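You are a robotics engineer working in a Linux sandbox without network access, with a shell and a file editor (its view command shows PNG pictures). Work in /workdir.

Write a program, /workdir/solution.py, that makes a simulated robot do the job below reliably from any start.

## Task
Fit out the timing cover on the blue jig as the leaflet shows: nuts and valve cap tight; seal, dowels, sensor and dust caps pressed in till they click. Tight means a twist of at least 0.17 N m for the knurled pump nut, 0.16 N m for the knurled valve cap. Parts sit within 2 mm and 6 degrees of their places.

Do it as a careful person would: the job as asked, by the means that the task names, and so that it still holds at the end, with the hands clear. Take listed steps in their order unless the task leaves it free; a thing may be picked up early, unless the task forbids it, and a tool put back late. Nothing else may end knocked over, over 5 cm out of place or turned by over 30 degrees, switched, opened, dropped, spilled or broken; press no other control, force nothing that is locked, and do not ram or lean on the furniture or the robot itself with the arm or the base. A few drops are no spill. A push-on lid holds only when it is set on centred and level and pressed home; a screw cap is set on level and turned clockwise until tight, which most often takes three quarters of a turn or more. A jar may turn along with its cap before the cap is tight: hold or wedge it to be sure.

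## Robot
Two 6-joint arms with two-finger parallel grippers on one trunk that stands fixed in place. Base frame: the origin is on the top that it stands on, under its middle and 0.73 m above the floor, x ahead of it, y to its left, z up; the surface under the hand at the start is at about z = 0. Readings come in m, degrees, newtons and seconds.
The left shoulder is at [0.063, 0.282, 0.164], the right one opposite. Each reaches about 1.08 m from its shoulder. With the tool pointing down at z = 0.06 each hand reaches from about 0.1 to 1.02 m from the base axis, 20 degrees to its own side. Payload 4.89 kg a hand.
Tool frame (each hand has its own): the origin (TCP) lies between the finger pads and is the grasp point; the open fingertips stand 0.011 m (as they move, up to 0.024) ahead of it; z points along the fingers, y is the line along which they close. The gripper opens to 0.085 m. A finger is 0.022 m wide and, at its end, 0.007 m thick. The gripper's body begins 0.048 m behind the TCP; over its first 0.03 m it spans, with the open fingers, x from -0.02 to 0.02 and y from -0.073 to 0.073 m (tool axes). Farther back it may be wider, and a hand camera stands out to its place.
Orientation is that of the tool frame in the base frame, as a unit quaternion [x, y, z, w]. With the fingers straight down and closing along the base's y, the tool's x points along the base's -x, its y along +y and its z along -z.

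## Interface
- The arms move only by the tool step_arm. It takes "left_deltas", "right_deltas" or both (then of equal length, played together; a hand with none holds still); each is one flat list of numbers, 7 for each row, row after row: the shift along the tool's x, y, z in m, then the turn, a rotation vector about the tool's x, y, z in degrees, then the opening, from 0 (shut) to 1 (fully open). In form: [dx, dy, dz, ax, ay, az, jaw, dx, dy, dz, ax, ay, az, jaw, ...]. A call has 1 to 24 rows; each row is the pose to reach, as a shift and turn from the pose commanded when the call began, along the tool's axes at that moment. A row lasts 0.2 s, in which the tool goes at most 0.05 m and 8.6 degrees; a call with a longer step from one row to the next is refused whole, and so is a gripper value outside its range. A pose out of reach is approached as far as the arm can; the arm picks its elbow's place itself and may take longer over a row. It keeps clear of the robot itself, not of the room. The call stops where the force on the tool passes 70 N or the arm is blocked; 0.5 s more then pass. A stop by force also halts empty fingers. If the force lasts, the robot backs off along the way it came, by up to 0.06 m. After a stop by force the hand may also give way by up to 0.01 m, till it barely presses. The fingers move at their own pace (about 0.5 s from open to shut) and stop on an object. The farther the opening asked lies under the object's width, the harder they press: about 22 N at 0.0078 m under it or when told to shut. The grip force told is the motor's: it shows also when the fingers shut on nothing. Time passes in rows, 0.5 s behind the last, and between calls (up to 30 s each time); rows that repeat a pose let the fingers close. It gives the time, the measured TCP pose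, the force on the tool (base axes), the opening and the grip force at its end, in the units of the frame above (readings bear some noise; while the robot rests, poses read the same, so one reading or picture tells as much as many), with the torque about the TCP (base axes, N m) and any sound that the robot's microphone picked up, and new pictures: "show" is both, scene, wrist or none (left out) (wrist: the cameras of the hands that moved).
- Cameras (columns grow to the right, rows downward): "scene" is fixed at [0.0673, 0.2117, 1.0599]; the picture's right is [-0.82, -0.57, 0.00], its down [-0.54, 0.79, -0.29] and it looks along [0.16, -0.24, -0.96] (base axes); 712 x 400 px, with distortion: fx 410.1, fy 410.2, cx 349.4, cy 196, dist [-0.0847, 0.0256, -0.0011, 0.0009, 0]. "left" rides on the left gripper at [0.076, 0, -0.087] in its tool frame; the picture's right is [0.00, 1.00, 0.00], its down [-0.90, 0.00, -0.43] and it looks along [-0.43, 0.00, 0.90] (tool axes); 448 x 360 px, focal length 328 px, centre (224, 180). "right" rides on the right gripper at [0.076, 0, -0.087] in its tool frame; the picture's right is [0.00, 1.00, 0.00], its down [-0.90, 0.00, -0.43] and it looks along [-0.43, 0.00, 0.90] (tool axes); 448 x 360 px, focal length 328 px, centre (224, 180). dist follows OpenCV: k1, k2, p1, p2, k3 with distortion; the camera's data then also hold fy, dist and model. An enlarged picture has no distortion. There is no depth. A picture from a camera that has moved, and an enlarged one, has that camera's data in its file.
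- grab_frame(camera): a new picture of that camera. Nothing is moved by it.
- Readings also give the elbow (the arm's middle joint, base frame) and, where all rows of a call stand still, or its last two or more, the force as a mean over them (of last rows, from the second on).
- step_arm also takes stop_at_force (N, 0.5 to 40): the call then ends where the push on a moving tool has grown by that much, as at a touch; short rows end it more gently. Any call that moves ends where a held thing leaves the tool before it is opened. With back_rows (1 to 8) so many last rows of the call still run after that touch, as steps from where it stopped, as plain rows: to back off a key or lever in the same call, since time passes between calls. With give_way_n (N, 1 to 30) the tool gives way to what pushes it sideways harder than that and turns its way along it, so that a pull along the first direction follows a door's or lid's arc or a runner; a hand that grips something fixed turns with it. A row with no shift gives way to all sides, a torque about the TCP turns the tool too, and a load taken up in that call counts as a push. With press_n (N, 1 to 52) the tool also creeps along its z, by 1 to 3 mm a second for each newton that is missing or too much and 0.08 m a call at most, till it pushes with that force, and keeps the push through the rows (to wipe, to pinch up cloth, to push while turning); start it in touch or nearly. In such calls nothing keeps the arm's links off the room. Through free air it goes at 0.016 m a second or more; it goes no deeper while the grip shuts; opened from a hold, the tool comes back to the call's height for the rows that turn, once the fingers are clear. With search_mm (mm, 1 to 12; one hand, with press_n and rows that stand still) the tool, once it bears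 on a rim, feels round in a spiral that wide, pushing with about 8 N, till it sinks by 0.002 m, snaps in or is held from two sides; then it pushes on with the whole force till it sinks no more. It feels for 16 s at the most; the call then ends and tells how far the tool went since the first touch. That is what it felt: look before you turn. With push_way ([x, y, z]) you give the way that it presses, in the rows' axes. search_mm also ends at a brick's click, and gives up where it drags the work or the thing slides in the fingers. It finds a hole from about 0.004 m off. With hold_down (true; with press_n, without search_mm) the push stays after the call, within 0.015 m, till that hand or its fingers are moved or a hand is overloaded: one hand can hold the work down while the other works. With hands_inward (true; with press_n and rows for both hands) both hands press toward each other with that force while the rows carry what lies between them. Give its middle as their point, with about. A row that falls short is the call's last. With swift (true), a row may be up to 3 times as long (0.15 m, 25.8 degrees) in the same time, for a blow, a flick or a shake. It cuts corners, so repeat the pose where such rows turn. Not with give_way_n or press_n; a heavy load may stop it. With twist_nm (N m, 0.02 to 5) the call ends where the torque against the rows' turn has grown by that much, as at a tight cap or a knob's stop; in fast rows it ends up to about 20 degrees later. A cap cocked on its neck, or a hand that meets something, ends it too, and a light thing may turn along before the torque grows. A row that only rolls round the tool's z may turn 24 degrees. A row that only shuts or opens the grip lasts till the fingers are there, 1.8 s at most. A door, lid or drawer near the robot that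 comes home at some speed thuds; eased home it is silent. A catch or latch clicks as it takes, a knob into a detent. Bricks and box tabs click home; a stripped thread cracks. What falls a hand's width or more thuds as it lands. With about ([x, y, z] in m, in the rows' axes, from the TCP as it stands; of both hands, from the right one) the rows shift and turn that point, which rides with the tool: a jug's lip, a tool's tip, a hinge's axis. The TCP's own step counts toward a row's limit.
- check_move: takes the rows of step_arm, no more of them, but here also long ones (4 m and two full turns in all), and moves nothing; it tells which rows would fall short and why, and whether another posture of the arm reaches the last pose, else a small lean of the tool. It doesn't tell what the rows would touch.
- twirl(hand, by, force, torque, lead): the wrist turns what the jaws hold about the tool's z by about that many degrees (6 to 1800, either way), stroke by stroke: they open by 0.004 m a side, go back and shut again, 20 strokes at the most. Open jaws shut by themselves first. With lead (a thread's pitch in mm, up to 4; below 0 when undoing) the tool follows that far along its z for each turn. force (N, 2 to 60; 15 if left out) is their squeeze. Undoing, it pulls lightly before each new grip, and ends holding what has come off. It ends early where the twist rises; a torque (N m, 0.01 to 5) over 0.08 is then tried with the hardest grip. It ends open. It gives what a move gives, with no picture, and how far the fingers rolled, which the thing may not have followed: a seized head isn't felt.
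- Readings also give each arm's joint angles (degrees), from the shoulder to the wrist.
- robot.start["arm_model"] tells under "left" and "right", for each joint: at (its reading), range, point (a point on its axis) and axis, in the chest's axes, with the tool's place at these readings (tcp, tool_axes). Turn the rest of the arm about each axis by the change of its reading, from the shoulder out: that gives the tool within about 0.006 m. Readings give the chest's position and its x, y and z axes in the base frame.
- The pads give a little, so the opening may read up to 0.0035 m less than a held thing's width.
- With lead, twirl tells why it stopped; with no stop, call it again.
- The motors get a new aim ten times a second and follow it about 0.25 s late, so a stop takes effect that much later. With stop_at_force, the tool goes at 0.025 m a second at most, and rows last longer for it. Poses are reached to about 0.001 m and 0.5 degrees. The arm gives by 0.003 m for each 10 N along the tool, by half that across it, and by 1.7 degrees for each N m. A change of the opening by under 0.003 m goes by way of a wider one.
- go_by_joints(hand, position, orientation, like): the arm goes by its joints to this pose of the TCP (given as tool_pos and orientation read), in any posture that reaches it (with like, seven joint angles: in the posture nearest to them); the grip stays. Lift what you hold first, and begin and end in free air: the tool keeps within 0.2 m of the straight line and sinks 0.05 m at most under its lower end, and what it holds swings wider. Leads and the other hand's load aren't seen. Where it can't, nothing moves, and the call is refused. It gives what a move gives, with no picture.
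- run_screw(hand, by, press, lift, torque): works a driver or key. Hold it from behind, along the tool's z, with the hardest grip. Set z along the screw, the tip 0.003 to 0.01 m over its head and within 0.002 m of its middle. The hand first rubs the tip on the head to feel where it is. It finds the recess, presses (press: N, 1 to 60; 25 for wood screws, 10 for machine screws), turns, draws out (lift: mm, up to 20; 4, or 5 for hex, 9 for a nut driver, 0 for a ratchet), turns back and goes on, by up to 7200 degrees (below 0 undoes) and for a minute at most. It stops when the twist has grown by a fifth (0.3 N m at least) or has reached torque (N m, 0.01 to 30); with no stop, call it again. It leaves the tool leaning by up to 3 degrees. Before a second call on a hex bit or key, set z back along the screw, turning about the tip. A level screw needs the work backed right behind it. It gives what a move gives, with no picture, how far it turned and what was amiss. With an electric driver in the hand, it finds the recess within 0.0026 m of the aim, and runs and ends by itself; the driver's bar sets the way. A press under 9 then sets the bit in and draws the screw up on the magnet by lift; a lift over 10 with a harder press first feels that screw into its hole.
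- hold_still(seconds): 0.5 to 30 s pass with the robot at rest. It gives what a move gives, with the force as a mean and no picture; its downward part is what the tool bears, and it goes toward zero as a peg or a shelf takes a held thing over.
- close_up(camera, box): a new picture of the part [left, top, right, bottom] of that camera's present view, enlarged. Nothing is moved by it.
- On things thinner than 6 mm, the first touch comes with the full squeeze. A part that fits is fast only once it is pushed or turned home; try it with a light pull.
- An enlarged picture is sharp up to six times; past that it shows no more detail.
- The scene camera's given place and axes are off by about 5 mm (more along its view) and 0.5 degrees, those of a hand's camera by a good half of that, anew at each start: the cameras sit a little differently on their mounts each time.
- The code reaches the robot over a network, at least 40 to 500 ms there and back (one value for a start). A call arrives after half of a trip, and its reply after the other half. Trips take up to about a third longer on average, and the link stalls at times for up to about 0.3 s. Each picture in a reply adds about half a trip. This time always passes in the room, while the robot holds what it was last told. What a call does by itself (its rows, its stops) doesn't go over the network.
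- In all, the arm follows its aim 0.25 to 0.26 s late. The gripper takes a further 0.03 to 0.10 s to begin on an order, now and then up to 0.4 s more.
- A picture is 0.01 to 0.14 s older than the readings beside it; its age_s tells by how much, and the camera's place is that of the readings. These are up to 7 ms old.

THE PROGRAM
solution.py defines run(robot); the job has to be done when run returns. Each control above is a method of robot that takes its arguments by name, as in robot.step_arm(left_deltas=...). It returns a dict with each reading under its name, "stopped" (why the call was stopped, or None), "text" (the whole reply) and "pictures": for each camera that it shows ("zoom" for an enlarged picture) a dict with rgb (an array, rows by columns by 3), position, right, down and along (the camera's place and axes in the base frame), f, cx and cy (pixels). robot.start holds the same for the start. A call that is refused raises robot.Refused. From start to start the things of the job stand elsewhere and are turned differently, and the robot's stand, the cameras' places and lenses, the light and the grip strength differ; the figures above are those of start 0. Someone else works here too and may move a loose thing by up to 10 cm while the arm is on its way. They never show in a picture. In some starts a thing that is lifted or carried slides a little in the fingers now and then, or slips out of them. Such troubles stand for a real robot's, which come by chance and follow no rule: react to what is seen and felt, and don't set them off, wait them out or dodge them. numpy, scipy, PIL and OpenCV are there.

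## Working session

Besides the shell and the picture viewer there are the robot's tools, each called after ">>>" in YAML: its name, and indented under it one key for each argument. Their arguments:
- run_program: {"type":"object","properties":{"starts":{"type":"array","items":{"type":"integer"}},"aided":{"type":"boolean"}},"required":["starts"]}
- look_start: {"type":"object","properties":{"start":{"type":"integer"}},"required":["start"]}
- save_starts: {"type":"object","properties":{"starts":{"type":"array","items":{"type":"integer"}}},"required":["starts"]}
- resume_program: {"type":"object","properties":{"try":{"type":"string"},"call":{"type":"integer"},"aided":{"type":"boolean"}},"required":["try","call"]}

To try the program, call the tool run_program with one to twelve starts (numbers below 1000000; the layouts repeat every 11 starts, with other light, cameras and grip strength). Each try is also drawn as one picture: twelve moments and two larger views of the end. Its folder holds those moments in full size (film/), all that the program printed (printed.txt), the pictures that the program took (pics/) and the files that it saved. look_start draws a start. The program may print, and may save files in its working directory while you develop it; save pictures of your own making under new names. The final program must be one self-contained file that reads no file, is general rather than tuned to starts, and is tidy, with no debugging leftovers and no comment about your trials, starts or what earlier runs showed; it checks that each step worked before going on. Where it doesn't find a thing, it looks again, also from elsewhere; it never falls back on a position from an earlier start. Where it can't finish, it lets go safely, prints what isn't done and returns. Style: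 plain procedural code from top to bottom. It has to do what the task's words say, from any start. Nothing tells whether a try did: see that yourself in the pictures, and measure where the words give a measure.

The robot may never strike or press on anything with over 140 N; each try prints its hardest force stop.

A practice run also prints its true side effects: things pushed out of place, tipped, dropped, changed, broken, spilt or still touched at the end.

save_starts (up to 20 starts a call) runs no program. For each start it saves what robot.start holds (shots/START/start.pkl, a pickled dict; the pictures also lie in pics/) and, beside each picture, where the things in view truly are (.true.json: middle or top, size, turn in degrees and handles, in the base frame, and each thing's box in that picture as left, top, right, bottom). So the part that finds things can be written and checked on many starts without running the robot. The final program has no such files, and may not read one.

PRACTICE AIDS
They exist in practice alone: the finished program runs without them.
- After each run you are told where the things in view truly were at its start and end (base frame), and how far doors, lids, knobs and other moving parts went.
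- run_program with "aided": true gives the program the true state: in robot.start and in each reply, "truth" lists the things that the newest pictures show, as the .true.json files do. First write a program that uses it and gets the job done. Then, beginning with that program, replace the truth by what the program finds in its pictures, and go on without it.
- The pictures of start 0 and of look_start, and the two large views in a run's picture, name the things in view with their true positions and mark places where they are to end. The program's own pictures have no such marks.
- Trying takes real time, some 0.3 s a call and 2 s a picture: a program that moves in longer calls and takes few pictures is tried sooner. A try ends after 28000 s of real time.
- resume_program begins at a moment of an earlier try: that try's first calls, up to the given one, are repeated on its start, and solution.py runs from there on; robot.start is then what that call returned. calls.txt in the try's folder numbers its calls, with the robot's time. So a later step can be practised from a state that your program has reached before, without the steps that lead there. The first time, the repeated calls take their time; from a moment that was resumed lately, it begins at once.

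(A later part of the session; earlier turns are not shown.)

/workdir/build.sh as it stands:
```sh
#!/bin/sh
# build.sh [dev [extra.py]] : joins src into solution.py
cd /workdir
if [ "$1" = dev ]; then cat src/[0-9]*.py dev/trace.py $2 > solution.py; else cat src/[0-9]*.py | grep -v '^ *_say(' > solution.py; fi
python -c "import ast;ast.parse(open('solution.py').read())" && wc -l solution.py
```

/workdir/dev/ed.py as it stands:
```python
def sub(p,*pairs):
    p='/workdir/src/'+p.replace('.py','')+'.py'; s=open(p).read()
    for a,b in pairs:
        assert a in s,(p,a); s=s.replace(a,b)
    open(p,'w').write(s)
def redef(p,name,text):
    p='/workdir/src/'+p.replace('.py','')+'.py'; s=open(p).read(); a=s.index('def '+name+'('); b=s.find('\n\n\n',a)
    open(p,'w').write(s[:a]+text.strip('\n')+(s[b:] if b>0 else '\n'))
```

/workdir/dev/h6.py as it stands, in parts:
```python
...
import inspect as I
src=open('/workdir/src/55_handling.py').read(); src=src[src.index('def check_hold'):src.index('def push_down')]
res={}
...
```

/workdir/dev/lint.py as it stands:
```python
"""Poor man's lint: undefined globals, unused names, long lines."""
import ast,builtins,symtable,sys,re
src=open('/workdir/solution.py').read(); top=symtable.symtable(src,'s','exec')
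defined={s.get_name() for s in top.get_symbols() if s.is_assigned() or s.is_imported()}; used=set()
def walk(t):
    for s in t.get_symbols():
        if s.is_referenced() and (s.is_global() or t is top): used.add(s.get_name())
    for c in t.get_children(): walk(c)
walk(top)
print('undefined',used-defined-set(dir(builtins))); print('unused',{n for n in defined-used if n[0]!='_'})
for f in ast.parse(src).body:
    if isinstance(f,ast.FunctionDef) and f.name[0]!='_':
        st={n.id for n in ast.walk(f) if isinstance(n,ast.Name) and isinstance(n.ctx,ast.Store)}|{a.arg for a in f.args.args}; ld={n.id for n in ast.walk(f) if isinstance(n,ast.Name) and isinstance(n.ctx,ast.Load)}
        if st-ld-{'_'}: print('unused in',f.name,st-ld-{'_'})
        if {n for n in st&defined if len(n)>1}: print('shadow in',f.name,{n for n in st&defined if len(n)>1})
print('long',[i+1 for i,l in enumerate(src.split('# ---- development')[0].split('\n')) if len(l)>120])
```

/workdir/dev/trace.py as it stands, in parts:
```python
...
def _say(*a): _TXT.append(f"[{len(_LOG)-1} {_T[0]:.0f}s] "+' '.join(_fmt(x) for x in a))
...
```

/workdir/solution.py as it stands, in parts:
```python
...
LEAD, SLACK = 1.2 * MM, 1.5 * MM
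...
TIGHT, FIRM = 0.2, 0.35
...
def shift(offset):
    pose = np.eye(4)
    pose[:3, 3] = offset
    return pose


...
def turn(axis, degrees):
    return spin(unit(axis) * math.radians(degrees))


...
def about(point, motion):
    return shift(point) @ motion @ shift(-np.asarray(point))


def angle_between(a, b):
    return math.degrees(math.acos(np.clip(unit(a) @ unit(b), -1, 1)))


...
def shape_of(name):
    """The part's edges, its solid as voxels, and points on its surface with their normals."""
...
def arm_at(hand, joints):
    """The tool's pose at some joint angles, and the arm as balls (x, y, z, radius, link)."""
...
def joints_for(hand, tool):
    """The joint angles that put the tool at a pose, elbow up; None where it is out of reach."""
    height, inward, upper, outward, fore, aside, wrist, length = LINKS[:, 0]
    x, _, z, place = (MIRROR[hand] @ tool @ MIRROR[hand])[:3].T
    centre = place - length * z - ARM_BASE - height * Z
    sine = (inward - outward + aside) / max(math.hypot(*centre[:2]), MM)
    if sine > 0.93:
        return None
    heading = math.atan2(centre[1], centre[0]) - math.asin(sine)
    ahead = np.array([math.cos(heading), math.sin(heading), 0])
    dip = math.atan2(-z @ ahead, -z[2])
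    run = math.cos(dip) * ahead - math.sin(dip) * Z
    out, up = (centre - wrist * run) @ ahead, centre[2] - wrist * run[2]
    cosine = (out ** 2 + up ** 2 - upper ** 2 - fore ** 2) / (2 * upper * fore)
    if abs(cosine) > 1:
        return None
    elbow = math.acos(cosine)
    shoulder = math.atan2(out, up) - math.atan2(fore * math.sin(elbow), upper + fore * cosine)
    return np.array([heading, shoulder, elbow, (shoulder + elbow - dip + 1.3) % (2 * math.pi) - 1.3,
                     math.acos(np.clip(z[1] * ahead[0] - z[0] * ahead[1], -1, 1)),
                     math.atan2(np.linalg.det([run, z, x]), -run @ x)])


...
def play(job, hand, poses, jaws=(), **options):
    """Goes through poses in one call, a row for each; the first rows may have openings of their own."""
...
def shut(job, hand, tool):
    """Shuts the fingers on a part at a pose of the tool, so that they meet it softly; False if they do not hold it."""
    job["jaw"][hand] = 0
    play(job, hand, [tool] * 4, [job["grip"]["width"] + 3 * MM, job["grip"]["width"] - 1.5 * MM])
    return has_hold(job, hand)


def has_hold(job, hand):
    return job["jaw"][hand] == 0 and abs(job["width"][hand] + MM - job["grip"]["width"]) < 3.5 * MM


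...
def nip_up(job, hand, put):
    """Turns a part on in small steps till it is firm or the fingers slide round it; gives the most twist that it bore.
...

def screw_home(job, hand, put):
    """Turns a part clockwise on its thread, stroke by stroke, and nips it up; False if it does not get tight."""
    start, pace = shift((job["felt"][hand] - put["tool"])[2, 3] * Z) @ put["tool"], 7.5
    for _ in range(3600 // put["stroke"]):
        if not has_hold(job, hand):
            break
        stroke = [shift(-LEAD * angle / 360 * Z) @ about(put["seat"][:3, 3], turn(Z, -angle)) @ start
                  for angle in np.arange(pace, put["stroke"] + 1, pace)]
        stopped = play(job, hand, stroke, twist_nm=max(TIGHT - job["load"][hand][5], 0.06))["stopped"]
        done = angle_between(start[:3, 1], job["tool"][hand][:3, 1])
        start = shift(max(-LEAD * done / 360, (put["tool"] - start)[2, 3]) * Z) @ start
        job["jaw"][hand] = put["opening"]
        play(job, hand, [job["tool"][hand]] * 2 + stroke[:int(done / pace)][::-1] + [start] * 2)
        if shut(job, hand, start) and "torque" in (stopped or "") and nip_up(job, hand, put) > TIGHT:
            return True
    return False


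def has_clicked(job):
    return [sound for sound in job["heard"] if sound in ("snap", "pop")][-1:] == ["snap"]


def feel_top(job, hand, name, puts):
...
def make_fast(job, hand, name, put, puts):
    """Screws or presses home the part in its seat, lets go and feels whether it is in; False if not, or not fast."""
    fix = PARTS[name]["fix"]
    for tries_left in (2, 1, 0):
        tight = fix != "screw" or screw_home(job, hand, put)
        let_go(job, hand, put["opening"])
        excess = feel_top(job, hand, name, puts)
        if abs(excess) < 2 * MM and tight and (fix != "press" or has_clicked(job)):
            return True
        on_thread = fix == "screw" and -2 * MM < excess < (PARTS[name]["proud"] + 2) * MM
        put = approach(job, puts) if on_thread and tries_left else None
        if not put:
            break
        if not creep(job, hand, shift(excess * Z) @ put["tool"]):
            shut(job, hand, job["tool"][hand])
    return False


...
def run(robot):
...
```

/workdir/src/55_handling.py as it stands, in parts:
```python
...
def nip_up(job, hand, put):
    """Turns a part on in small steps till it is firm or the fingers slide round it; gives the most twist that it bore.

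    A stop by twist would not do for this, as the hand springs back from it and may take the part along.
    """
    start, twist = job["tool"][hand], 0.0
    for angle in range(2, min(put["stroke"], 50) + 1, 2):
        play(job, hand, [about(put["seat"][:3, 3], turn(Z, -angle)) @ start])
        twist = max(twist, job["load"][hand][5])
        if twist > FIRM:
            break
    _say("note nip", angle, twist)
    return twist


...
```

```bash
cd /workdir; sed -n 76,347p src/10_head.py
```

```text
    "black": [(-0.15, 0.15), (-0.2, 0.15), (-9, -0.4)],
    "steel": [(-0.5, 0.1), (-0.45, 0.1), (-1.1, 9)],
}
GREYS = ("black", "steel")

# How like a part a sighting is by chance, when it is worth a closer look, when it is believed, and beyond doubt.
CHANCE, LIKELY, PROVEN, SURE = 0.3, 0.42, 0.53, 0.75

# The parts, each with its foot at z = 0.
#   profile: its turned outline (radius, z), from the foot up the outside
#   band:    width, lowest and highest z of the stretch that the fingers hold
#   tips:    where the fingertips should end when they come from above
#   travel:  how far it goes in after it has met the mouth of its seat
#   drop:    how much of that it may go by itself, where the fingers cannot follow
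#   proud:   how much of it is left for pressing or screwing
#   tries:   how often it is simply tried again where it catches, before the tool feels round
#   probe:   the opening at which the fingertips bear on its top
#   fix:     how it is made fast
#   lies:    its tilt when it has fallen over
#   rights:  a tilt from which it rights itself when it is let go
#   spare:   another band, by which it can be lifted out of an awkward place or attitude
PARTS = {
    "crank seal": dict(
        colour="brown", band=(50, 9.5, 30), tips=11, travel=11, drop=0, proud=1, tries=3, probe=40, fix="press",
        profile=[(22.6, 0), (40.6, 0), (41.5, 0.8), (41.5, 9), (25, 9), (25, 29.7), (22.6, 29.7), (22.6, 0)]),
    "chain guide": dict(
        colour="yellow", band=(24.7, 0, 14), tips=3, travel=16, drop=3, proud=0, tries=2, probe=0, fix="lay",
        plate=[(-43.7, -12.4), (43.7, -12.4), (46.2, -5), (40.8, 1.9), (31.2, 7), (16.8, 11.1), (0, 12.3),
               (-16.8, 11.1), (-31.2, 7), (-40.8, 1.9), (-46.2, -5)],
        thickness=14, holes=[(32, -3.4, 4.4), (-32, -3.4, 4.4)], repeat=360, azimuths=(0, 180), reversible=True,
        lies=90, rights=50),
    "pump liner": dict(
        colour="steel", band=(53, 1, 17), tips=9.5, travel=18, drop=12, proud=0, tries=10, probe=33, fix="lay",
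        reversible=True,
        profile=[(21.2, 0), (25.5, 0), (26.5, 1.4), (26.5, 16.7), (25.5, 18.1), (21.2, 18.1), (21.2, 0)]),
    "pump rotor": dict(
        colour="steel", band=(14, 18, 42), tips=24, travel=18, drop=0, proud=0, tries=2, probe=0, fix="lay",
        plate=[((18.3 - 1.7 * math.cos(9 * a)) * math.cos(a), (18.3 - 1.7 * math.cos(9 * a)) * math.sin(a))
               for a in np.radians(np.arange(0, 360, 4))],
        thickness=17.8, repeat=40, profile=[(8, 17.8), (7, 17.8), (7, 42), (4.7, 44), (0, 44)],
        lies=118, rights=38, spare=(39, 1, 17), polished=True),
    "pump flange": dict(
        colour="steel", band=(25, 5.5, 17.5), tips=6.5, travel=26, drop=0, proud=0, tries=2, probe=19, fix="lay",
        plate=[(55.6, -0.2), (52.3, 4.3), (19.1, 26.3), (10, 30.9), (-30, 43.1), (-35.3, 41.3), (-38.6, 36.8),
               (-38.6, 31.2), (-30.9, -10), (-26.3, -19.1), (-19.1, -26.3), (-10, -30.9), (0, -32.5), (10, -30.9),
               (19.1, -27.4), (52.3, -10.3), (55.6, -5.8)],
        thickness=5, holes=[(47, -3, 3.8), (-30, 34, 3.8)], repeat=360,
        profile=[(13.5, 5), (12.4, 5), (12.4, 17.4), (12, 18), (8.1, 18), (8.1, 0), (9, 0)]),
    "pump nut": dict(
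        colour="yellow", band=(25.8, 15, 24.6), tips=12, travel=15, drop=0, proud=7, tries=2, probe=0, fix="screw",
        profile=[(3.9, 0), (6.5, 0), (7.3, 0.6), (7.3, 14), (11.8, 14), (12.9, 15.3), (12.9, 24.4), (11.9, 26.1),
                 (3.9, 26.1), (3.9, 0)]),
    "valve piston": dict(
        colour="steel", band=(8.4, 12, 40.4), tips=30, travel=31, drop=8, proud=0, tries=2, probe=0, fix="lay",
        lies=100, rights=21, spare=(18.6, 1.4, 10.2), polished=True,
        profile=[(0, 0), (8.4, 0), (9.3, 1.4), (9.3, 10.2), (8.4, 11.8), (4.2, 11.8), (4.2, 40.4), (2.3, 42), (0, 42)]),
    "valve spring": dict(
        colour="green", band=(16, 1, 27), tips=18, travel=31, drop=14, proud=0, tries=6, probe=11.5, fix="lay",
        reversible=True, profile=[(5.6, 0), (7.2, 0), (7.8, 0.8), (7.8, 27.2), (7.2, 28), (5.6, 28), (5.6, 0)]),
    "valve cap": dict(
        colour="black", band=(36.4, 1, 24), tips=8, travel=10, drop=0, proud=5.5, tries=2, probe=0, fix="screw",
        profile=[(0, 22), (13.4, 22), (13.4, 0), (17, 0), (18.4, 1.1), (18.4, 20.7), (17.9, 23.9), (16.8, 25),
                 (0, 25)], groove=20.7),
    "dowel": dict(
        colour="blue", band=(12, 1.3, 24.2), tips=12.5, travel=10, drop=0, proud=2.5, tries=0, probe=0, fix="press",
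        profile=[(0, 0), (4.8, 0), (6, 1.3), (6, 10.1), (6, 24.2), (3.9, 25.9), (0, 25.9)], groove=10.1),
    "crank sensor": dict(
        colour="black", band=(20, 15.2, 32.5), tips=16.5, travel=10, drop=0, proud=2.5, tries=0, probe=0, fix="press",
        profile=[(0, 0), (6.7, 0), (8, 1.2), (8, 10), (11.8, 10), (12.4, 10.6), (12.4, 14.9), (10, 15), (10, 32.5),
                 (7.6, 34.5), (6, 34.5), (6, 42.5), (5.3, 43), (0, 43)], lies=98),
    "dust cap": dict(
        colour="red", band=(21, 9.6, 21), tips=10.8, travel=9, drop=0, proud=2.5, tries=0, probe=0, fix="press",
        profile=[(0, 0), (5.9, 0), (7.1, 1.3), (7.1, 9.3), (10.4, 9.4), (10.4, 21), (9.3, 22.4), (0, 22.4)]),
}

# The threads' lead, and how far short of its depth a part still counts as in.
LEAD, SLACK = 1.2 * MM, 1.5 * MM

# The twist in N m that counts as tight, and that at which tightening ends if the fingers can give as much.
TIGHT, FIRM = 0.2, 0.35

# The leaflet's steps: each part, and the place of its foot on the cover.
STEPS = [
    ("crank seal", (0, 0, 31.5)), ("chain guide", (0, 63.4, 42.8)),
    ("pump liner", (0, -142, 25)), ("pump rotor", (0, -142, 25)), ("pump flange", (0, -142, 43.3)),
    ("pump nut", (47, -145, 48.3)), ("pump nut", (-30, -108, 48.3)),
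    ("valve piston", (-130, -30, 18.3)), ("valve spring", (-130, -30, 30.4)), ("valve cap", (-130, -30, 41.5)),
    ("dowel", (99, -36, 40.6)), ("dowel", (2, 112, 40.6)),
    ("crank sensor", (108, 22, 41.4)), ("dust cap", (52, -76, 42.3)), ("dust cap", (-102, -82, 42.3)),
]


# ---------------------------------------------------------------------------------------------------- geometry

def unit(vectors):
    vectors = np.asarray(vectors, float)
    return vectors / (np.linalg.norm(vectors, axis=-1, keepdims=True) + 1e-12)


def shift(offset):
    pose = np.eye(4)
    pose[:3, 3] = offset
    return pose


def spin(rotation_vector):
    pose = np.eye(4)
    pose[:3, :3] = cv2.Rodrigues(np.asarray(rotation_vector, float))[0]
    return pose


def turn(axis, degrees):
    return spin(unit(axis) * math.radians(degrees))


def inverse(pose):
    return np.linalg.inv(pose)


def moved(pose, points):
    return np.asarray(points) @ pose[:3, :3].T + pose[:3, 3]


def rotation_of(pose):
    return Rotation.from_matrix(pose[:3, :3]).as_rotvec()


def departure(pose, other):
    """How a pose differs from another: the shift and the turn, both in the base's axes."""
    return np.r_[(pose - other)[:3, 3], rotation_of(pose @ inverse(other))]


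def nudged(pose, change):
    return shift(change[:3]) @ about(pose[:3, 3], spin(change[3:6])) @ pose


def about(point, motion):
    return shift(point) @ motion @ shift(-np.asarray(point))


def angle_between(a, b):
    return math.degrees(math.acos(np.clip(unit(a) @ unit(b), -1, 1)))


def swing(a, b):
    """The shortest turn that takes direction a to direction b."""
    axis = np.cross(a, b)
    return turn(axis if np.linalg.norm(axis) > 1e-9 else Y, angle_between(a, b))


def distance(a, b):
    return float(np.linalg.norm(np.asarray(a) - b))


def level_points(outline, z):
    """Points in metres from an outline and a height in millimetres."""
    return np.column_stack([outline, np.full(len(outline), z)]) * MM


def circle(x, y, radius, count=48):
    angles = np.arange(count) * 2 * math.pi / count
    return np.column_stack([x + radius * np.cos(angles), y + radius * np.sin(angles)])


def subdivided(outline, spacing):
    corners = np.array(outline, float)
    return np.vstack([np.linspace(a, b, math.ceil(distance(a, b) / spacing), endpoint=False)
                      for a, b in zip(corners, np.roll(corners, -1, axis=0))])


# ------------------------------------------------------------------------------------------------ part shapes

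def skins_of(part):
    """The part's surfaces, each a stack of closed rings of points."""
    skins = []
    if "plate" in part:
        plate, top = subdivided(part["plate"], 3), part["thickness"]
        skins.append([level_points(plate * size, z) for size, z in ((0, 0), (1, 0), (1, top), (0, top))])
        for x, y, r in part.get("holes", ()):
            skins.append([level_points(circle(x, y, r + lip, 24), z)
                          for lip, z in ((1, top), (0, top), (0, 0), (1, 0))])
    if "profile" in part:
        profile = part["profile"]
        profile = profile + profile[1:2] if profile[0] == profile[-1] else profile
        skins.append([level_points(circle(0, 0, r), z) for r, z in profile])
    return [np.array(skin) for skin in skins]


def edges_of(skin):
    """Short pieces of a skin's edges; each row holds the middle, the run and the normals of the two faces."""
    ahead = np.roll(skin, -1, axis=1)
    normals = unit(np.cross(ahead[:-1] - skin[1:], ahead[1:] - skin[:-1]))
    rows = [np.stack([(skin + ahead)[1:-1] / 2, (ahead - skin)[1:-1], normals[:-1], normals[1:]], 2).reshape(-1, 4, 3)]
    for low, high, normal in zip(skin, skin[1:], normals):
        count = math.ceil(abs(high[0, 2] - low[0, 2]) / (1.5 * MM))
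        for k in range(count):
            run = (high - low) / count
            rows.append(np.stack([low + (k + 0.5) * run, run, normal, np.roll(normal, 1, axis=0)], 1))
    return np.vstack(rows)


@functools.cache
def shape_of(name):
    """The part's edges, its solid as voxels, and points on its surface with their normals."""
    skins, grain = skins_of(PARTS[name]), 0.5 * MM
    corners = np.vstack([skin.reshape(-1, 3) for skin in skins])
    low, high = corners.min(0) - 3.5 * grain, corners.max(0) + 4 * grain
    solid = np.zeros(np.ceil((high - low) / grain).astype(int), bool)
    for k, skin in itertools.product(range(solid.shape[2]), skins):
        z = low[2] + k * grain
        for a, b in zip(skin, skin[1:]):
            if (a[0, 2] < z) != (b[0, 2] < z):
                ring = (a + (b - a) * (z - a[0, 2]) / (b[0, 2] - a[0, 2]) - low) / grain
                layer = np.zeros(solid.shape[:2], np.uint8)
                solid[:, :, k] ^= cv2.fillPoly(layer, [np.int32(ring[:, 1::-1] * 16)], 1, shift=4) > 0
    core = ndimage.binary_erosion(solid)
    crust = np.random.default_rng(0).permutation(np.argwhere(solid & ~core))
    slopes = np.stack(np.gradient(ndimage.gaussian_filter(solid.astype(np.float32), 1)), -1)
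    edges = np.vstack([edges_of(skin) for skin in skins])
    creases = (edges[:, 2] * edges[:, 3]).sum(1) < 0.8
    creases |= abs(edges[:, 0, 2] - PARTS[name].get("groove", -1) * MM) < 1e-6
    height = corners[:, 2].max()
    return dict(edges=edges, creases=creases, core=core, low=low, grain=grain,
                surface=low + crust * grain, normals=-unit(slopes[tuple(crust.T)]), height=height,
                middle=Z * height / 2, radius=np.linalg.norm(corners - Z * height / 2, axis=1).max())


def is_inside(shape, points):
    index = np.clip(np.rint((points - shape["low"]) / shape["grain"]).astype(int), 0, np.array(shape["core"].shape) - 1)
    return shape["core"][index[..., 0], index[..., 1], index[..., 2]]


def is_exposed(shape, points, eye):
    """Which points of a part the part itself does not hide from an eye in its own frame."""
    steps = np.arange(1.0 * MM, 2 * shape["radius"], 1.2 * MM)
    return ~is_inside(shape, points[:, None] + unit(eye - points)[:, None] * steps[:, None]).any(1)


def is_grey(name):
    return PARTS[name]["colour"] in GREYS


def upended(name, pose):
    return pose @ about(shape_of(name)["middle"], turn(Y, 180))


def middle_of(name, pose):
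    return moved(pose, shape_of(name)["middle"])


# ------------------------------------------------------------------------------------------------- height maps

def cells_of(points, cell=MM):
    index = ((np.asarray(points)[..., :2] - MAP_CORNER) / cell + 0.5).astype(int)
    index = np.clip(index, 0, np.rint(MAP_SIZE / cell).astype(int) - 1)
    return index[..., 0], index[..., 1]


def blank_map(cell=MM):
    return np.zeros(np.rint(MAP_SIZE / cell).astype(int), np.float32)


def map_points(heights, cell):
    rows, columns = np.indices(heights.shape)
    return np.stack([MAP_CORNER[0] + rows * cell, MAP_CORNER[1] + columns * cell, heights], -1)


def paint(heights, pose, outline, top):
    rows, columns = cells_of(moved(pose, level_points(outline, 0)))
    cv2.fillPoly(heights, [np.column_stack([columns, rows]).astype(np.int32)], top * MM)
```

```bash
cd /workdir/dev; python - <<'EOF'
from ed import *
sub('10_head',("the middle, the run and","the middle, the span and"),("            run = (high - low) / count","            span = (high - low) / count"),("(k + 0.5) * run, run,","(k + 0.5) * span, span,"))
sub('20_motion',("    run = math.cos(dip) * ahead","    link = math.cos(dip) * ahead"),("(centre - wrist * run) @ ahead, centre[2] - wrist * run[2]","(centre - wrist * link) @ ahead, centre[2] - wrist * link[2]"),("det([run, z, x]), -run @ x)","det([link, z, x]), -link @ x)"))
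redef('55_handling','screw_home','''def screw_home(job, hand, put):
    """Turns a part clockwise on its thread, stroke by stroke, and nips it up; False if it does not get tight."""
    start, pace, snug = shift((job["felt"][hand] - put["tool"])[2, 3] * Z) @ put["tool"], 7.5, False
    for _ in range(3600 // put["stroke"]):
        if not has_hold(job, hand):
            break
        stroke = [shift(-LEAD * angle / 360 * Z) @ about(put["seat"][:3, 3], turn(Z, -angle)) @ start
                  for angle in np.arange(pace, put["stroke"] + 1, pace)]
        if not snug:
            reply = play(job, hand, stroke, twist_nm=max(TIGHT - job["load"][hand][5], 0.06))
            snug = "torque" in (reply["stopped"] or "")
        elif nip_up(job, hand, put) > TIGHT:
            return True
        else:
            snug = False
        done = angle_between(start[:3, 1], job["tool"][hand][:3, 1])
        start = shift(max(-LEAD * done / 360, (put["tool"] - start)[2, 3]) * Z) @ start
        job["jaw"][hand] = put["opening"]
        play(job, hand, [job["tool"][hand]] * 2 + stroke[:int(done / pace)][::-1] + [start] * 2)
        shut(job, hand, start)
    return False
''')
sub('55_handling',('''    _say("note nip", angle, twist)
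''','''    print(f"Tightened with {twist:.2f} N m.")
'''))
EOF
cd ..; ./build.sh; python dev/lint.py; diff /tmp/solution_023.py solution.py; python - <<'EOF'
import solution as S, numpy as np
t=S.arm_at('left',S.PARKED)[0]; print(np.degrees(S.joints_for('left',t)))
print(S.shape_of('dowel')['edges'].shape)
EOF
rm -rf __pycache__; cp solution.py /tmp/solution_023.py; rm -rf /tmp/src_023; cp -r src /tmp/src_023
```

```text
2136 solution.py
undefined set()
unused {'run'}
long []
265c265
<     """Short pieces of a skin's edges; each row holds the middle, the run and the normals of the two faces."""
---
>     """Short pieces of a skin's edges; each row holds the middle, the span and the normals of the two faces."""
272,273c272,273
<             run = (high - low) / count
<             rows.append(np.stack([low + (k + 0.5) * run, run, normal, np.roll(normal, 1, axis=0)], 1))
---
>             span = (high - low) / count
>             rows.append(np.stack([low + (k + 0.5) * span, span, normal, np.roll(normal, 1, axis=0)], 1))
425,426c425,426
<     run = math.cos(dip) * ahead - math.sin(dip) * Z
<     out, up = (centre - wrist * run) @ ahead, centre[2] - wrist * run[2]
---
>     link = math.cos(dip) * ahead - math.sin(dip) * Z
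>     out, up = (centre - wrist * link) @ ahead, centre[2] - wrist * link[2]
434c434
<                      math.atan2(np.linalg.det([run, z, x]), -run @ x)])
---
>                      math.atan2(np.linalg.det([link, z, x]), -link @ x)])
1937a1938
>     print(f"Tightened with {twist:.2f} N m.")
1943c1944
<     start, pace = shift((job["felt"][hand] - put["tool"])[2, 3] * Z) @ put["tool"], 7.5
---
>     start, pace, snug = shift((job["felt"][hand] - put["tool"])[2, 3] * Z) @ put["tool"], 7.5, False
1949c1950,1956
<         stopped = play(job, hand, stroke, twist_nm=max(TIGHT - job["load"][hand][5], 0.06))["stopped"]
---
>         if not snug:
>             reply = play(job, hand, stroke, twist_nm=max(TIGHT - job["load"][hand][5], 0.06))
>             snug = "torque" in (reply["stopped"] or "")
>         elif nip_up(job, hand, put) > TIGHT:
>             return True
>         else:
>             snug = False
1954,1955c1961
<         if shut(job, hand, start) and "torque" in (stopped or "") and nip_up(job, hand, put) > TIGHT:
<             return True
---
>         shut(job, hand, start)
[-1.15000000e+02 -1.50000000e+01  1.00000000e+02  8.50000000e+01
  9.00000000e+01 -2.68832098e-15]
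(1152, 4, 3)
```

```bash
cd /workdir/dev; python - <<'EOF'
from ed import *
sub('55_handling',('''    print(f"Tightened with {twist:.2f} N m.")
''',''),
('def screw_home(job, hand, put):','def screw_home(job, hand, name, put):'),
('or screw_home(job, hand, put)','or screw_home(job, hand, name, put)'),
('''        if not snug:
            reply = play(job, hand, stroke, twist_nm=max(TIGHT - job["load"][hand][5], 0.06))
            snug = "torque" in (reply["stopped"] or "")
        elif nip_up(job, hand, put) > TIGHT:
            return True
        else:
            snug = False
''','''        if snug:
            twist, snug = nip_up(job, hand, put), False
            if twist > TIGHT:
                print(f"The {name} is tight at {twist:.2f} N m.")
                return True
        else:
            reply = play(job, hand, stroke, twist_nm=max(TIGHT - job["load"][hand][5], 0.06))
            snug = "torque" in (reply["stopped"] or "")
'''))
EOF
cd ..; ./build.sh; python dev/lint.py; grep -n "def nip_up" -A44 solution.py; grep -n "screw_home" solution.py; cp solution.py /tmp/solution_023.py; rm -rf /tmp/src_023; cp -r src /tmp/src_023
```

```text
2136 solution.py
undefined set()
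unused {'run'}
long []
1927:def nip_up(job, hand, put):
1928-    """Turns a part on in small steps till it is firm or the fingers slide round it; gives the most twist that it bore.
1929-
1930-    A stop by twist would not do for this, as the hand springs back from it and may take the part along.
1931-    """
1932-    start, twist = job["tool"][hand], 0.0
1933-    for angle in range(2, min(put["stroke"], 50) + 1, 2):
1934-        play(job, hand, [about(put["seat"][:3, 3], turn(Z, -angle)) @ start])
1935-        twist = max(twist, job["load"][hand][5])
1936-        if twist > FIRM:
1937-            break
1938-    return twist
1939-
1940-
1941-def screw_home(job, hand, name, put):
1942-    """Turns a part clockwise on its thread, stroke by stroke, and nips it up; False if it does not get tight."""
1943-    start, pace, snug = shift((job["felt"][hand] - put["tool"])[2, 3] * Z) @ put["tool"], 7.5, False
1944-    for _ in range(3600 // put["stroke"]):
1945-        if not has_hold(job, hand):
1946-            break
1947-        stroke = [shift(-LEAD * angle / 360 * Z) @ about(put["seat"][:3, 3], turn(Z, -angle)) @ start
1948-                  for angle in np.arange(pace, put["stroke"] + 1, pace)]
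1949-        if snug:
1950-            twist, snug = nip_up(job, hand, put), False
1951-            if twist > TIGHT:
1952-                print(f"The {name} is tight at {twist:.2f} N m.")
1953-                return True
1954-        else:
1955-            reply = play(job, hand, stroke, twist_nm=max(TIGHT - job["load"][hand][5], 0.06))
1956-            snug = "torque" in (reply["stopped"] or "")
1957-        done = angle_between(start[:3, 1], job["tool"][hand][:3, 1])
1958-        start = shift(max(-LEAD * done / 360, (put["tool"] - start)[2, 3]) * Z) @ start
1959-        job["jaw"][hand] = put["opening"]
1960-        play(job, hand, [job["tool"][hand]] * 2 + stroke[:int(done / pace)][::-1] + [start] * 2)
1961-        shut(job, hand, start)
1962-    return False
1963-
1964-
1965-def has_clicked(job):
1966-    return [sound for sound in job["heard"] if sound in ("snap", "pop")][-1:] == ["snap"]
1967-
1968-
1969-def feel_top(job, hand, name, puts):
1970-    """Touches a part in its seat with the fingertips and presses it home if need be; gives how high it then stands."""
1971-    part, shape, options = PARTS[name], shape_of(name), []
1941:def screw_home(job, hand, name, put):
1999:        tight = fix != "screw" or screw_home(job, hand, name, put)
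```

>>> run_program:
  starts: [500,501,502,503]

```text
start 500: the program ran to its end; ended at 1747 s after 766 calls; force stops 0; side effects: none; picture: runs/023_start500/film.png
truly, at the start (base frame, m): pump liner middle [0.47, -0.29, 0.021], turned 96.0 degrees; pump rotor middle [0.331, -0.53, 0.028], turned 180.0 degrees; pump flange middle [0.184, -0.515, 0.02], turned -174.0 degrees; chain guide middle [0.186, 0.009, 0.019], turned -104.0 degrees; valve piston middle [0.371, -0.413, 0.036], turned 83.0 degrees; valve spring middle [0.298, -0.466, 0.029], turned -26.0 degrees; crank seal middle [0.388, 0.33, 0.015], turned 4.0 degrees; crank sensor middle [0.161, -0.071, 0.022], turned 46.0 degrees; knurled valve cap middle [0.487, -0.174, 0.025], turned -174.0 degrees; blued dowel middle [0.556, 0.14, 0.013], turned -163.0 degrees; dust cap middle [0.298, 0.313, 0.011], turned -111.0 degrees; dust cap middle [0.043, 0.087, 0.011], turned -166.0 degrees; knurled pump nut middle [0.497, -0.505, 0.013], turned 43.0 degrees; nylon finger pad middle [0.398, -0.69, 0.026], turned 90.0 degrees; centring ring middle [0.323, -0.685, 0.021], turned 90.0 degrees; nylon finger pad middle [0.398, -0.76, 0.026], turned 90.0 degrees
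truly, at the end (base frame, m): pump flange middle [0.358, -0.23, 0.052], turned -91.0 degrees; chain guide middle [0.349, -0.029, 0.05], turned -90.0 degrees; crank seal middle [0.349, -0.093, 0.046], turned -55.0 degrees; crank sensor middle [0.457, -0.071, 0.063], turned 18.0 degrees; knurled valve cap middle [0.219, -0.123, 0.054], turned -120.0 degrees; dust cap middle [0.247, -0.175, 0.053], turned -175.0 degrees; dust cap middle [0.401, -0.169, 0.053], turned -135.0 degrees; knurled pump nut middle [0.319, -0.201, 0.061], turned -16.0 degrees; knurled pump nut middle [0.396, -0.238, 0.061], turned 52.0 degrees; red air coupling middle [0.253, -0.77, 0.022], turned 90.0 degrees; part sensor middle [0.253, -0.725, 0.019], turned 90.0 degrees; gripper body middle [0.228, -0.98, 0.032], turned -90.0 degrees; blue air coupling middle [0.253, -0.68, 0.022], turned 90.0 degrees
The pump nut is tight at 0.38 N m.
The pump nut is tight at 0.40 N m.
The valve cap is tight at 0.43 N m.
The timing cover is fitted out.

start 501: the program ran to its end; ended at 1524 s after 786 calls; force stops 0; side effects: none; picture: runs/023_start501/film.png
truly, at the start (base frame, m): pump liner middle [0.198, -0.251, 0.02], turned -142.0 degrees; pump rotor middle [0.315, -0.31, 0.037], turned 126.0 degrees; pump flange middle [0.435, -0.244, 0.024], turned -4.0 degrees; chain guide middle [0.272, 0.441, 0.007], turned -38.0 degrees; valve piston middle [0.331, -0.22, 0.021], turned -143.0 degrees; valve spring middle [0.155, -0.171, 0.014], turned 95.0 degrees; crank seal middle [0.25, 0.161, 0.027], turned -163.0 degrees; crank sensor middle [0.055, 0.293, 0.022], turned 155.0 degrees; knurled valve cap middle [0.229, -0.144, 0.025], turned 91.0 degrees; blued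 dowel middle [0.529, 0.272, 0.013], turned 7.0 degrees; blued dowel middle [0.519, 0.236, 0.013], turned -87.0 degrees; dust cap middle [0.521, 0.337, 0.011], turned -149.0 degrees; knurled pump nut middle [0.313, -0.419, 0.013], turned -37.0 degrees; knurled pump nut middle [0.386, -0.442, 0.013], turned -63.0 degrees; leaflet middle [0.637, -0.01, 0.133], turned -90.0 degrees; parts board middle [0.338, 0.3, 0.008], turned -90.0 degrees
truly, at the end (base frame, m): pump rotor middle [0.349, -0.135, 0.047], turned 150.0 degrees; pump flange middle [0.358, -0.13, 0.052], turned -89.0 degrees; chain guide middle [0.349, 0.07, 0.05], turned -90.0 degrees; crank seal middle [0.349, 0.007, 0.046], turned -170.0 degrees; crank sensor middle [0.457, 0.029, 0.063], turned 94.0 degrees; knurled valve cap middle [0.219, -0.023, 0.054], turned 108.0 degrees; blued dowel middle [0.448, -0.029, 0.053], turned -112.0 degrees; dust cap middle [0.401, -0.069, 0.053], turned 69.0 degrees; dust cap middle [0.247, -0.075, 0.053], turned 149.0 degrees; knurled pump nut middle [0.319, -0.101, 0.061], turned 62.0 degrees; knurled pump nut middle [0.396, -0.138, 0.061], turned 9.0 degrees; gripper body middle [0.228, -0.88, 0.032], turned -90.0 degrees
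The pump nut is tight at 0.36 N m.
The pump nut is tight at 0.38 N m.
The valve cap is tight at 0.45 N m.
The timing cover is fitted out.

start 502: the program ran to its end; ended at 1699 s after 764 calls; force stops 0; side effects: none; picture: runs/023_start502/film.png
truly, at the start (base frame, m): pump liner middle [0.494, -0.131, 0.021], turned -179.0 degrees; pump rotor middle [0.462, -0.22, 0.034], turned -123.0 degrees; pump flange middle [0.313, -0.332, 0.024], turned 89.0 degrees; chain guide middle [0.476, 0.121, 0.021], turned 162.0 degrees; valve piston middle [0.36, -0.052, 0.033], turned 41.0 degrees; valve spring middle [0.496, -0.403, 0.014], turned 57.0 degrees; crank seal middle [0.281, 0.384, 0.015], turned 102.0 degrees; crank sensor middle [0.167, 0.251, 0.022], turned -47.0 degrees; knurled valve cap middle [0.177, -0.264, 0.018], turned -15.0 degrees; blued dowel middle [0.36, 0.345, 0.013], turned 10.0 degrees; knurled pump nut middle [0.226, -0.479, 0.013], turned -92.0 degrees; knurled pump nut middle [0.41, -0.398, 0.028], turned -62.0 degrees; leaflet middle [0.637, -0.06, 0.133], turned -90.0 degrees; parts board middle [0.368, 0.221, 0.008], turned -87.0 degrees
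truly, at the end (base frame, m): valve piston middle [0.219, -0.073, 0.039], turned 14.0 degrees; crank sensor middle [0.457, -0.021, 0.063], turned -84.0 degrees; knurled valve cap middle [0.219, -0.073, 0.054], turned 47.0 degrees; blued dowel middle [0.448, -0.079, 0.053], turned 157.0 degrees; dust cap middle [0.247, -0.125, 0.053], turned -56.0 degrees; knurled pump nut middle [0.396, -0.188, 0.061], turned 101.0 degrees; gripper body middle [0.228, -0.93, 0.032], turned -90.0 degrees
The pump nut is tight at 0.41 N m.
The pump nut is tight at 0.37 N m.
The valve cap is tight at 0.61 N m.
The timing cover is fitted out.

start 503: the program ran to its end; ended at 1576 s after 736 calls; force stops 0; side effects: none; picture: runs/023_start503/film.png
truly, at the start (base frame, m): pump liner middle [0.409, -0.44, 0.009], turned 44.0 degrees; pump rotor middle [0.448, -0.188, 0.034], turned -113.0 degrees; pump flange middle [0.288, -0.269, 0.024], turned -35.0 degrees; valve piston middle [0.496, -0.115, 0.033], turned -38.0 degrees; valve spring middle [0.515, -0.356, 0.014], turned -91.0 degrees; crank seal middle [0.412, 0.259, 0.03], turned 165.0 degrees; knurled valve cap middle [0.161, -0.264, 0.013], turned -152.0 degrees; blued dowel middle [0.506, 0.272, 0.013], turned 51.0 degrees; dust cap middle [0.151, 0.102, 0.011], turned 119.0 degrees; knurled pump nut middle [0.311, -0.434, 0.013], turned 46.0 degrees; knurled pump nut middle [0.213, -0.168, 0.025], turned -3.0 degrees; leaflet middle [0.637, -0.01, 0.133], turned -90.0 degrees; parts board middle [0.338, 0.3, 0.008], turned -90.0 degrees
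truly, at the end (base frame, m): pump rotor middle [0.348, -0.134, 0.047], turned -90.0 degrees; pump flange middle [0.357, -0.13, 0.052], turned -91.0 degrees; chain guide middle [0.349, 0.071, 0.05], turned -90.0 degrees; crank seal middle [0.349, 0.007, 0.046], turned 134.0 degrees; crank sensor middle [0.457, 0.029, 0.063], turned -152.0 degrees; knurled valve cap middle [0.219, -0.023, 0.054], turned -134.0 degrees; blued dowel middle [0.448, -0.029, 0.053], turned 17.0 degrees; dust cap middle [0.247, -0.075, 0.053], turned 91.0 degrees; dust cap middle [0.401, -0.069, 0.053], turned 131.0 degrees; knurled pump nut middle [0.319, -0.101, 0.061], turned 84.0 degrees; knurled pump nut middle [0.396, -0.138, 0.061], turned -37.0 degrees; gripper body middle [0.228, -0.88, 0.032], turned -90.0 degrees
The pump nut is tight at 0.39 N m.
The pump nut is tight at 0.38 N m.
The valve cap is tight at 0.37 N m.
The timing cover is fitted out.
```

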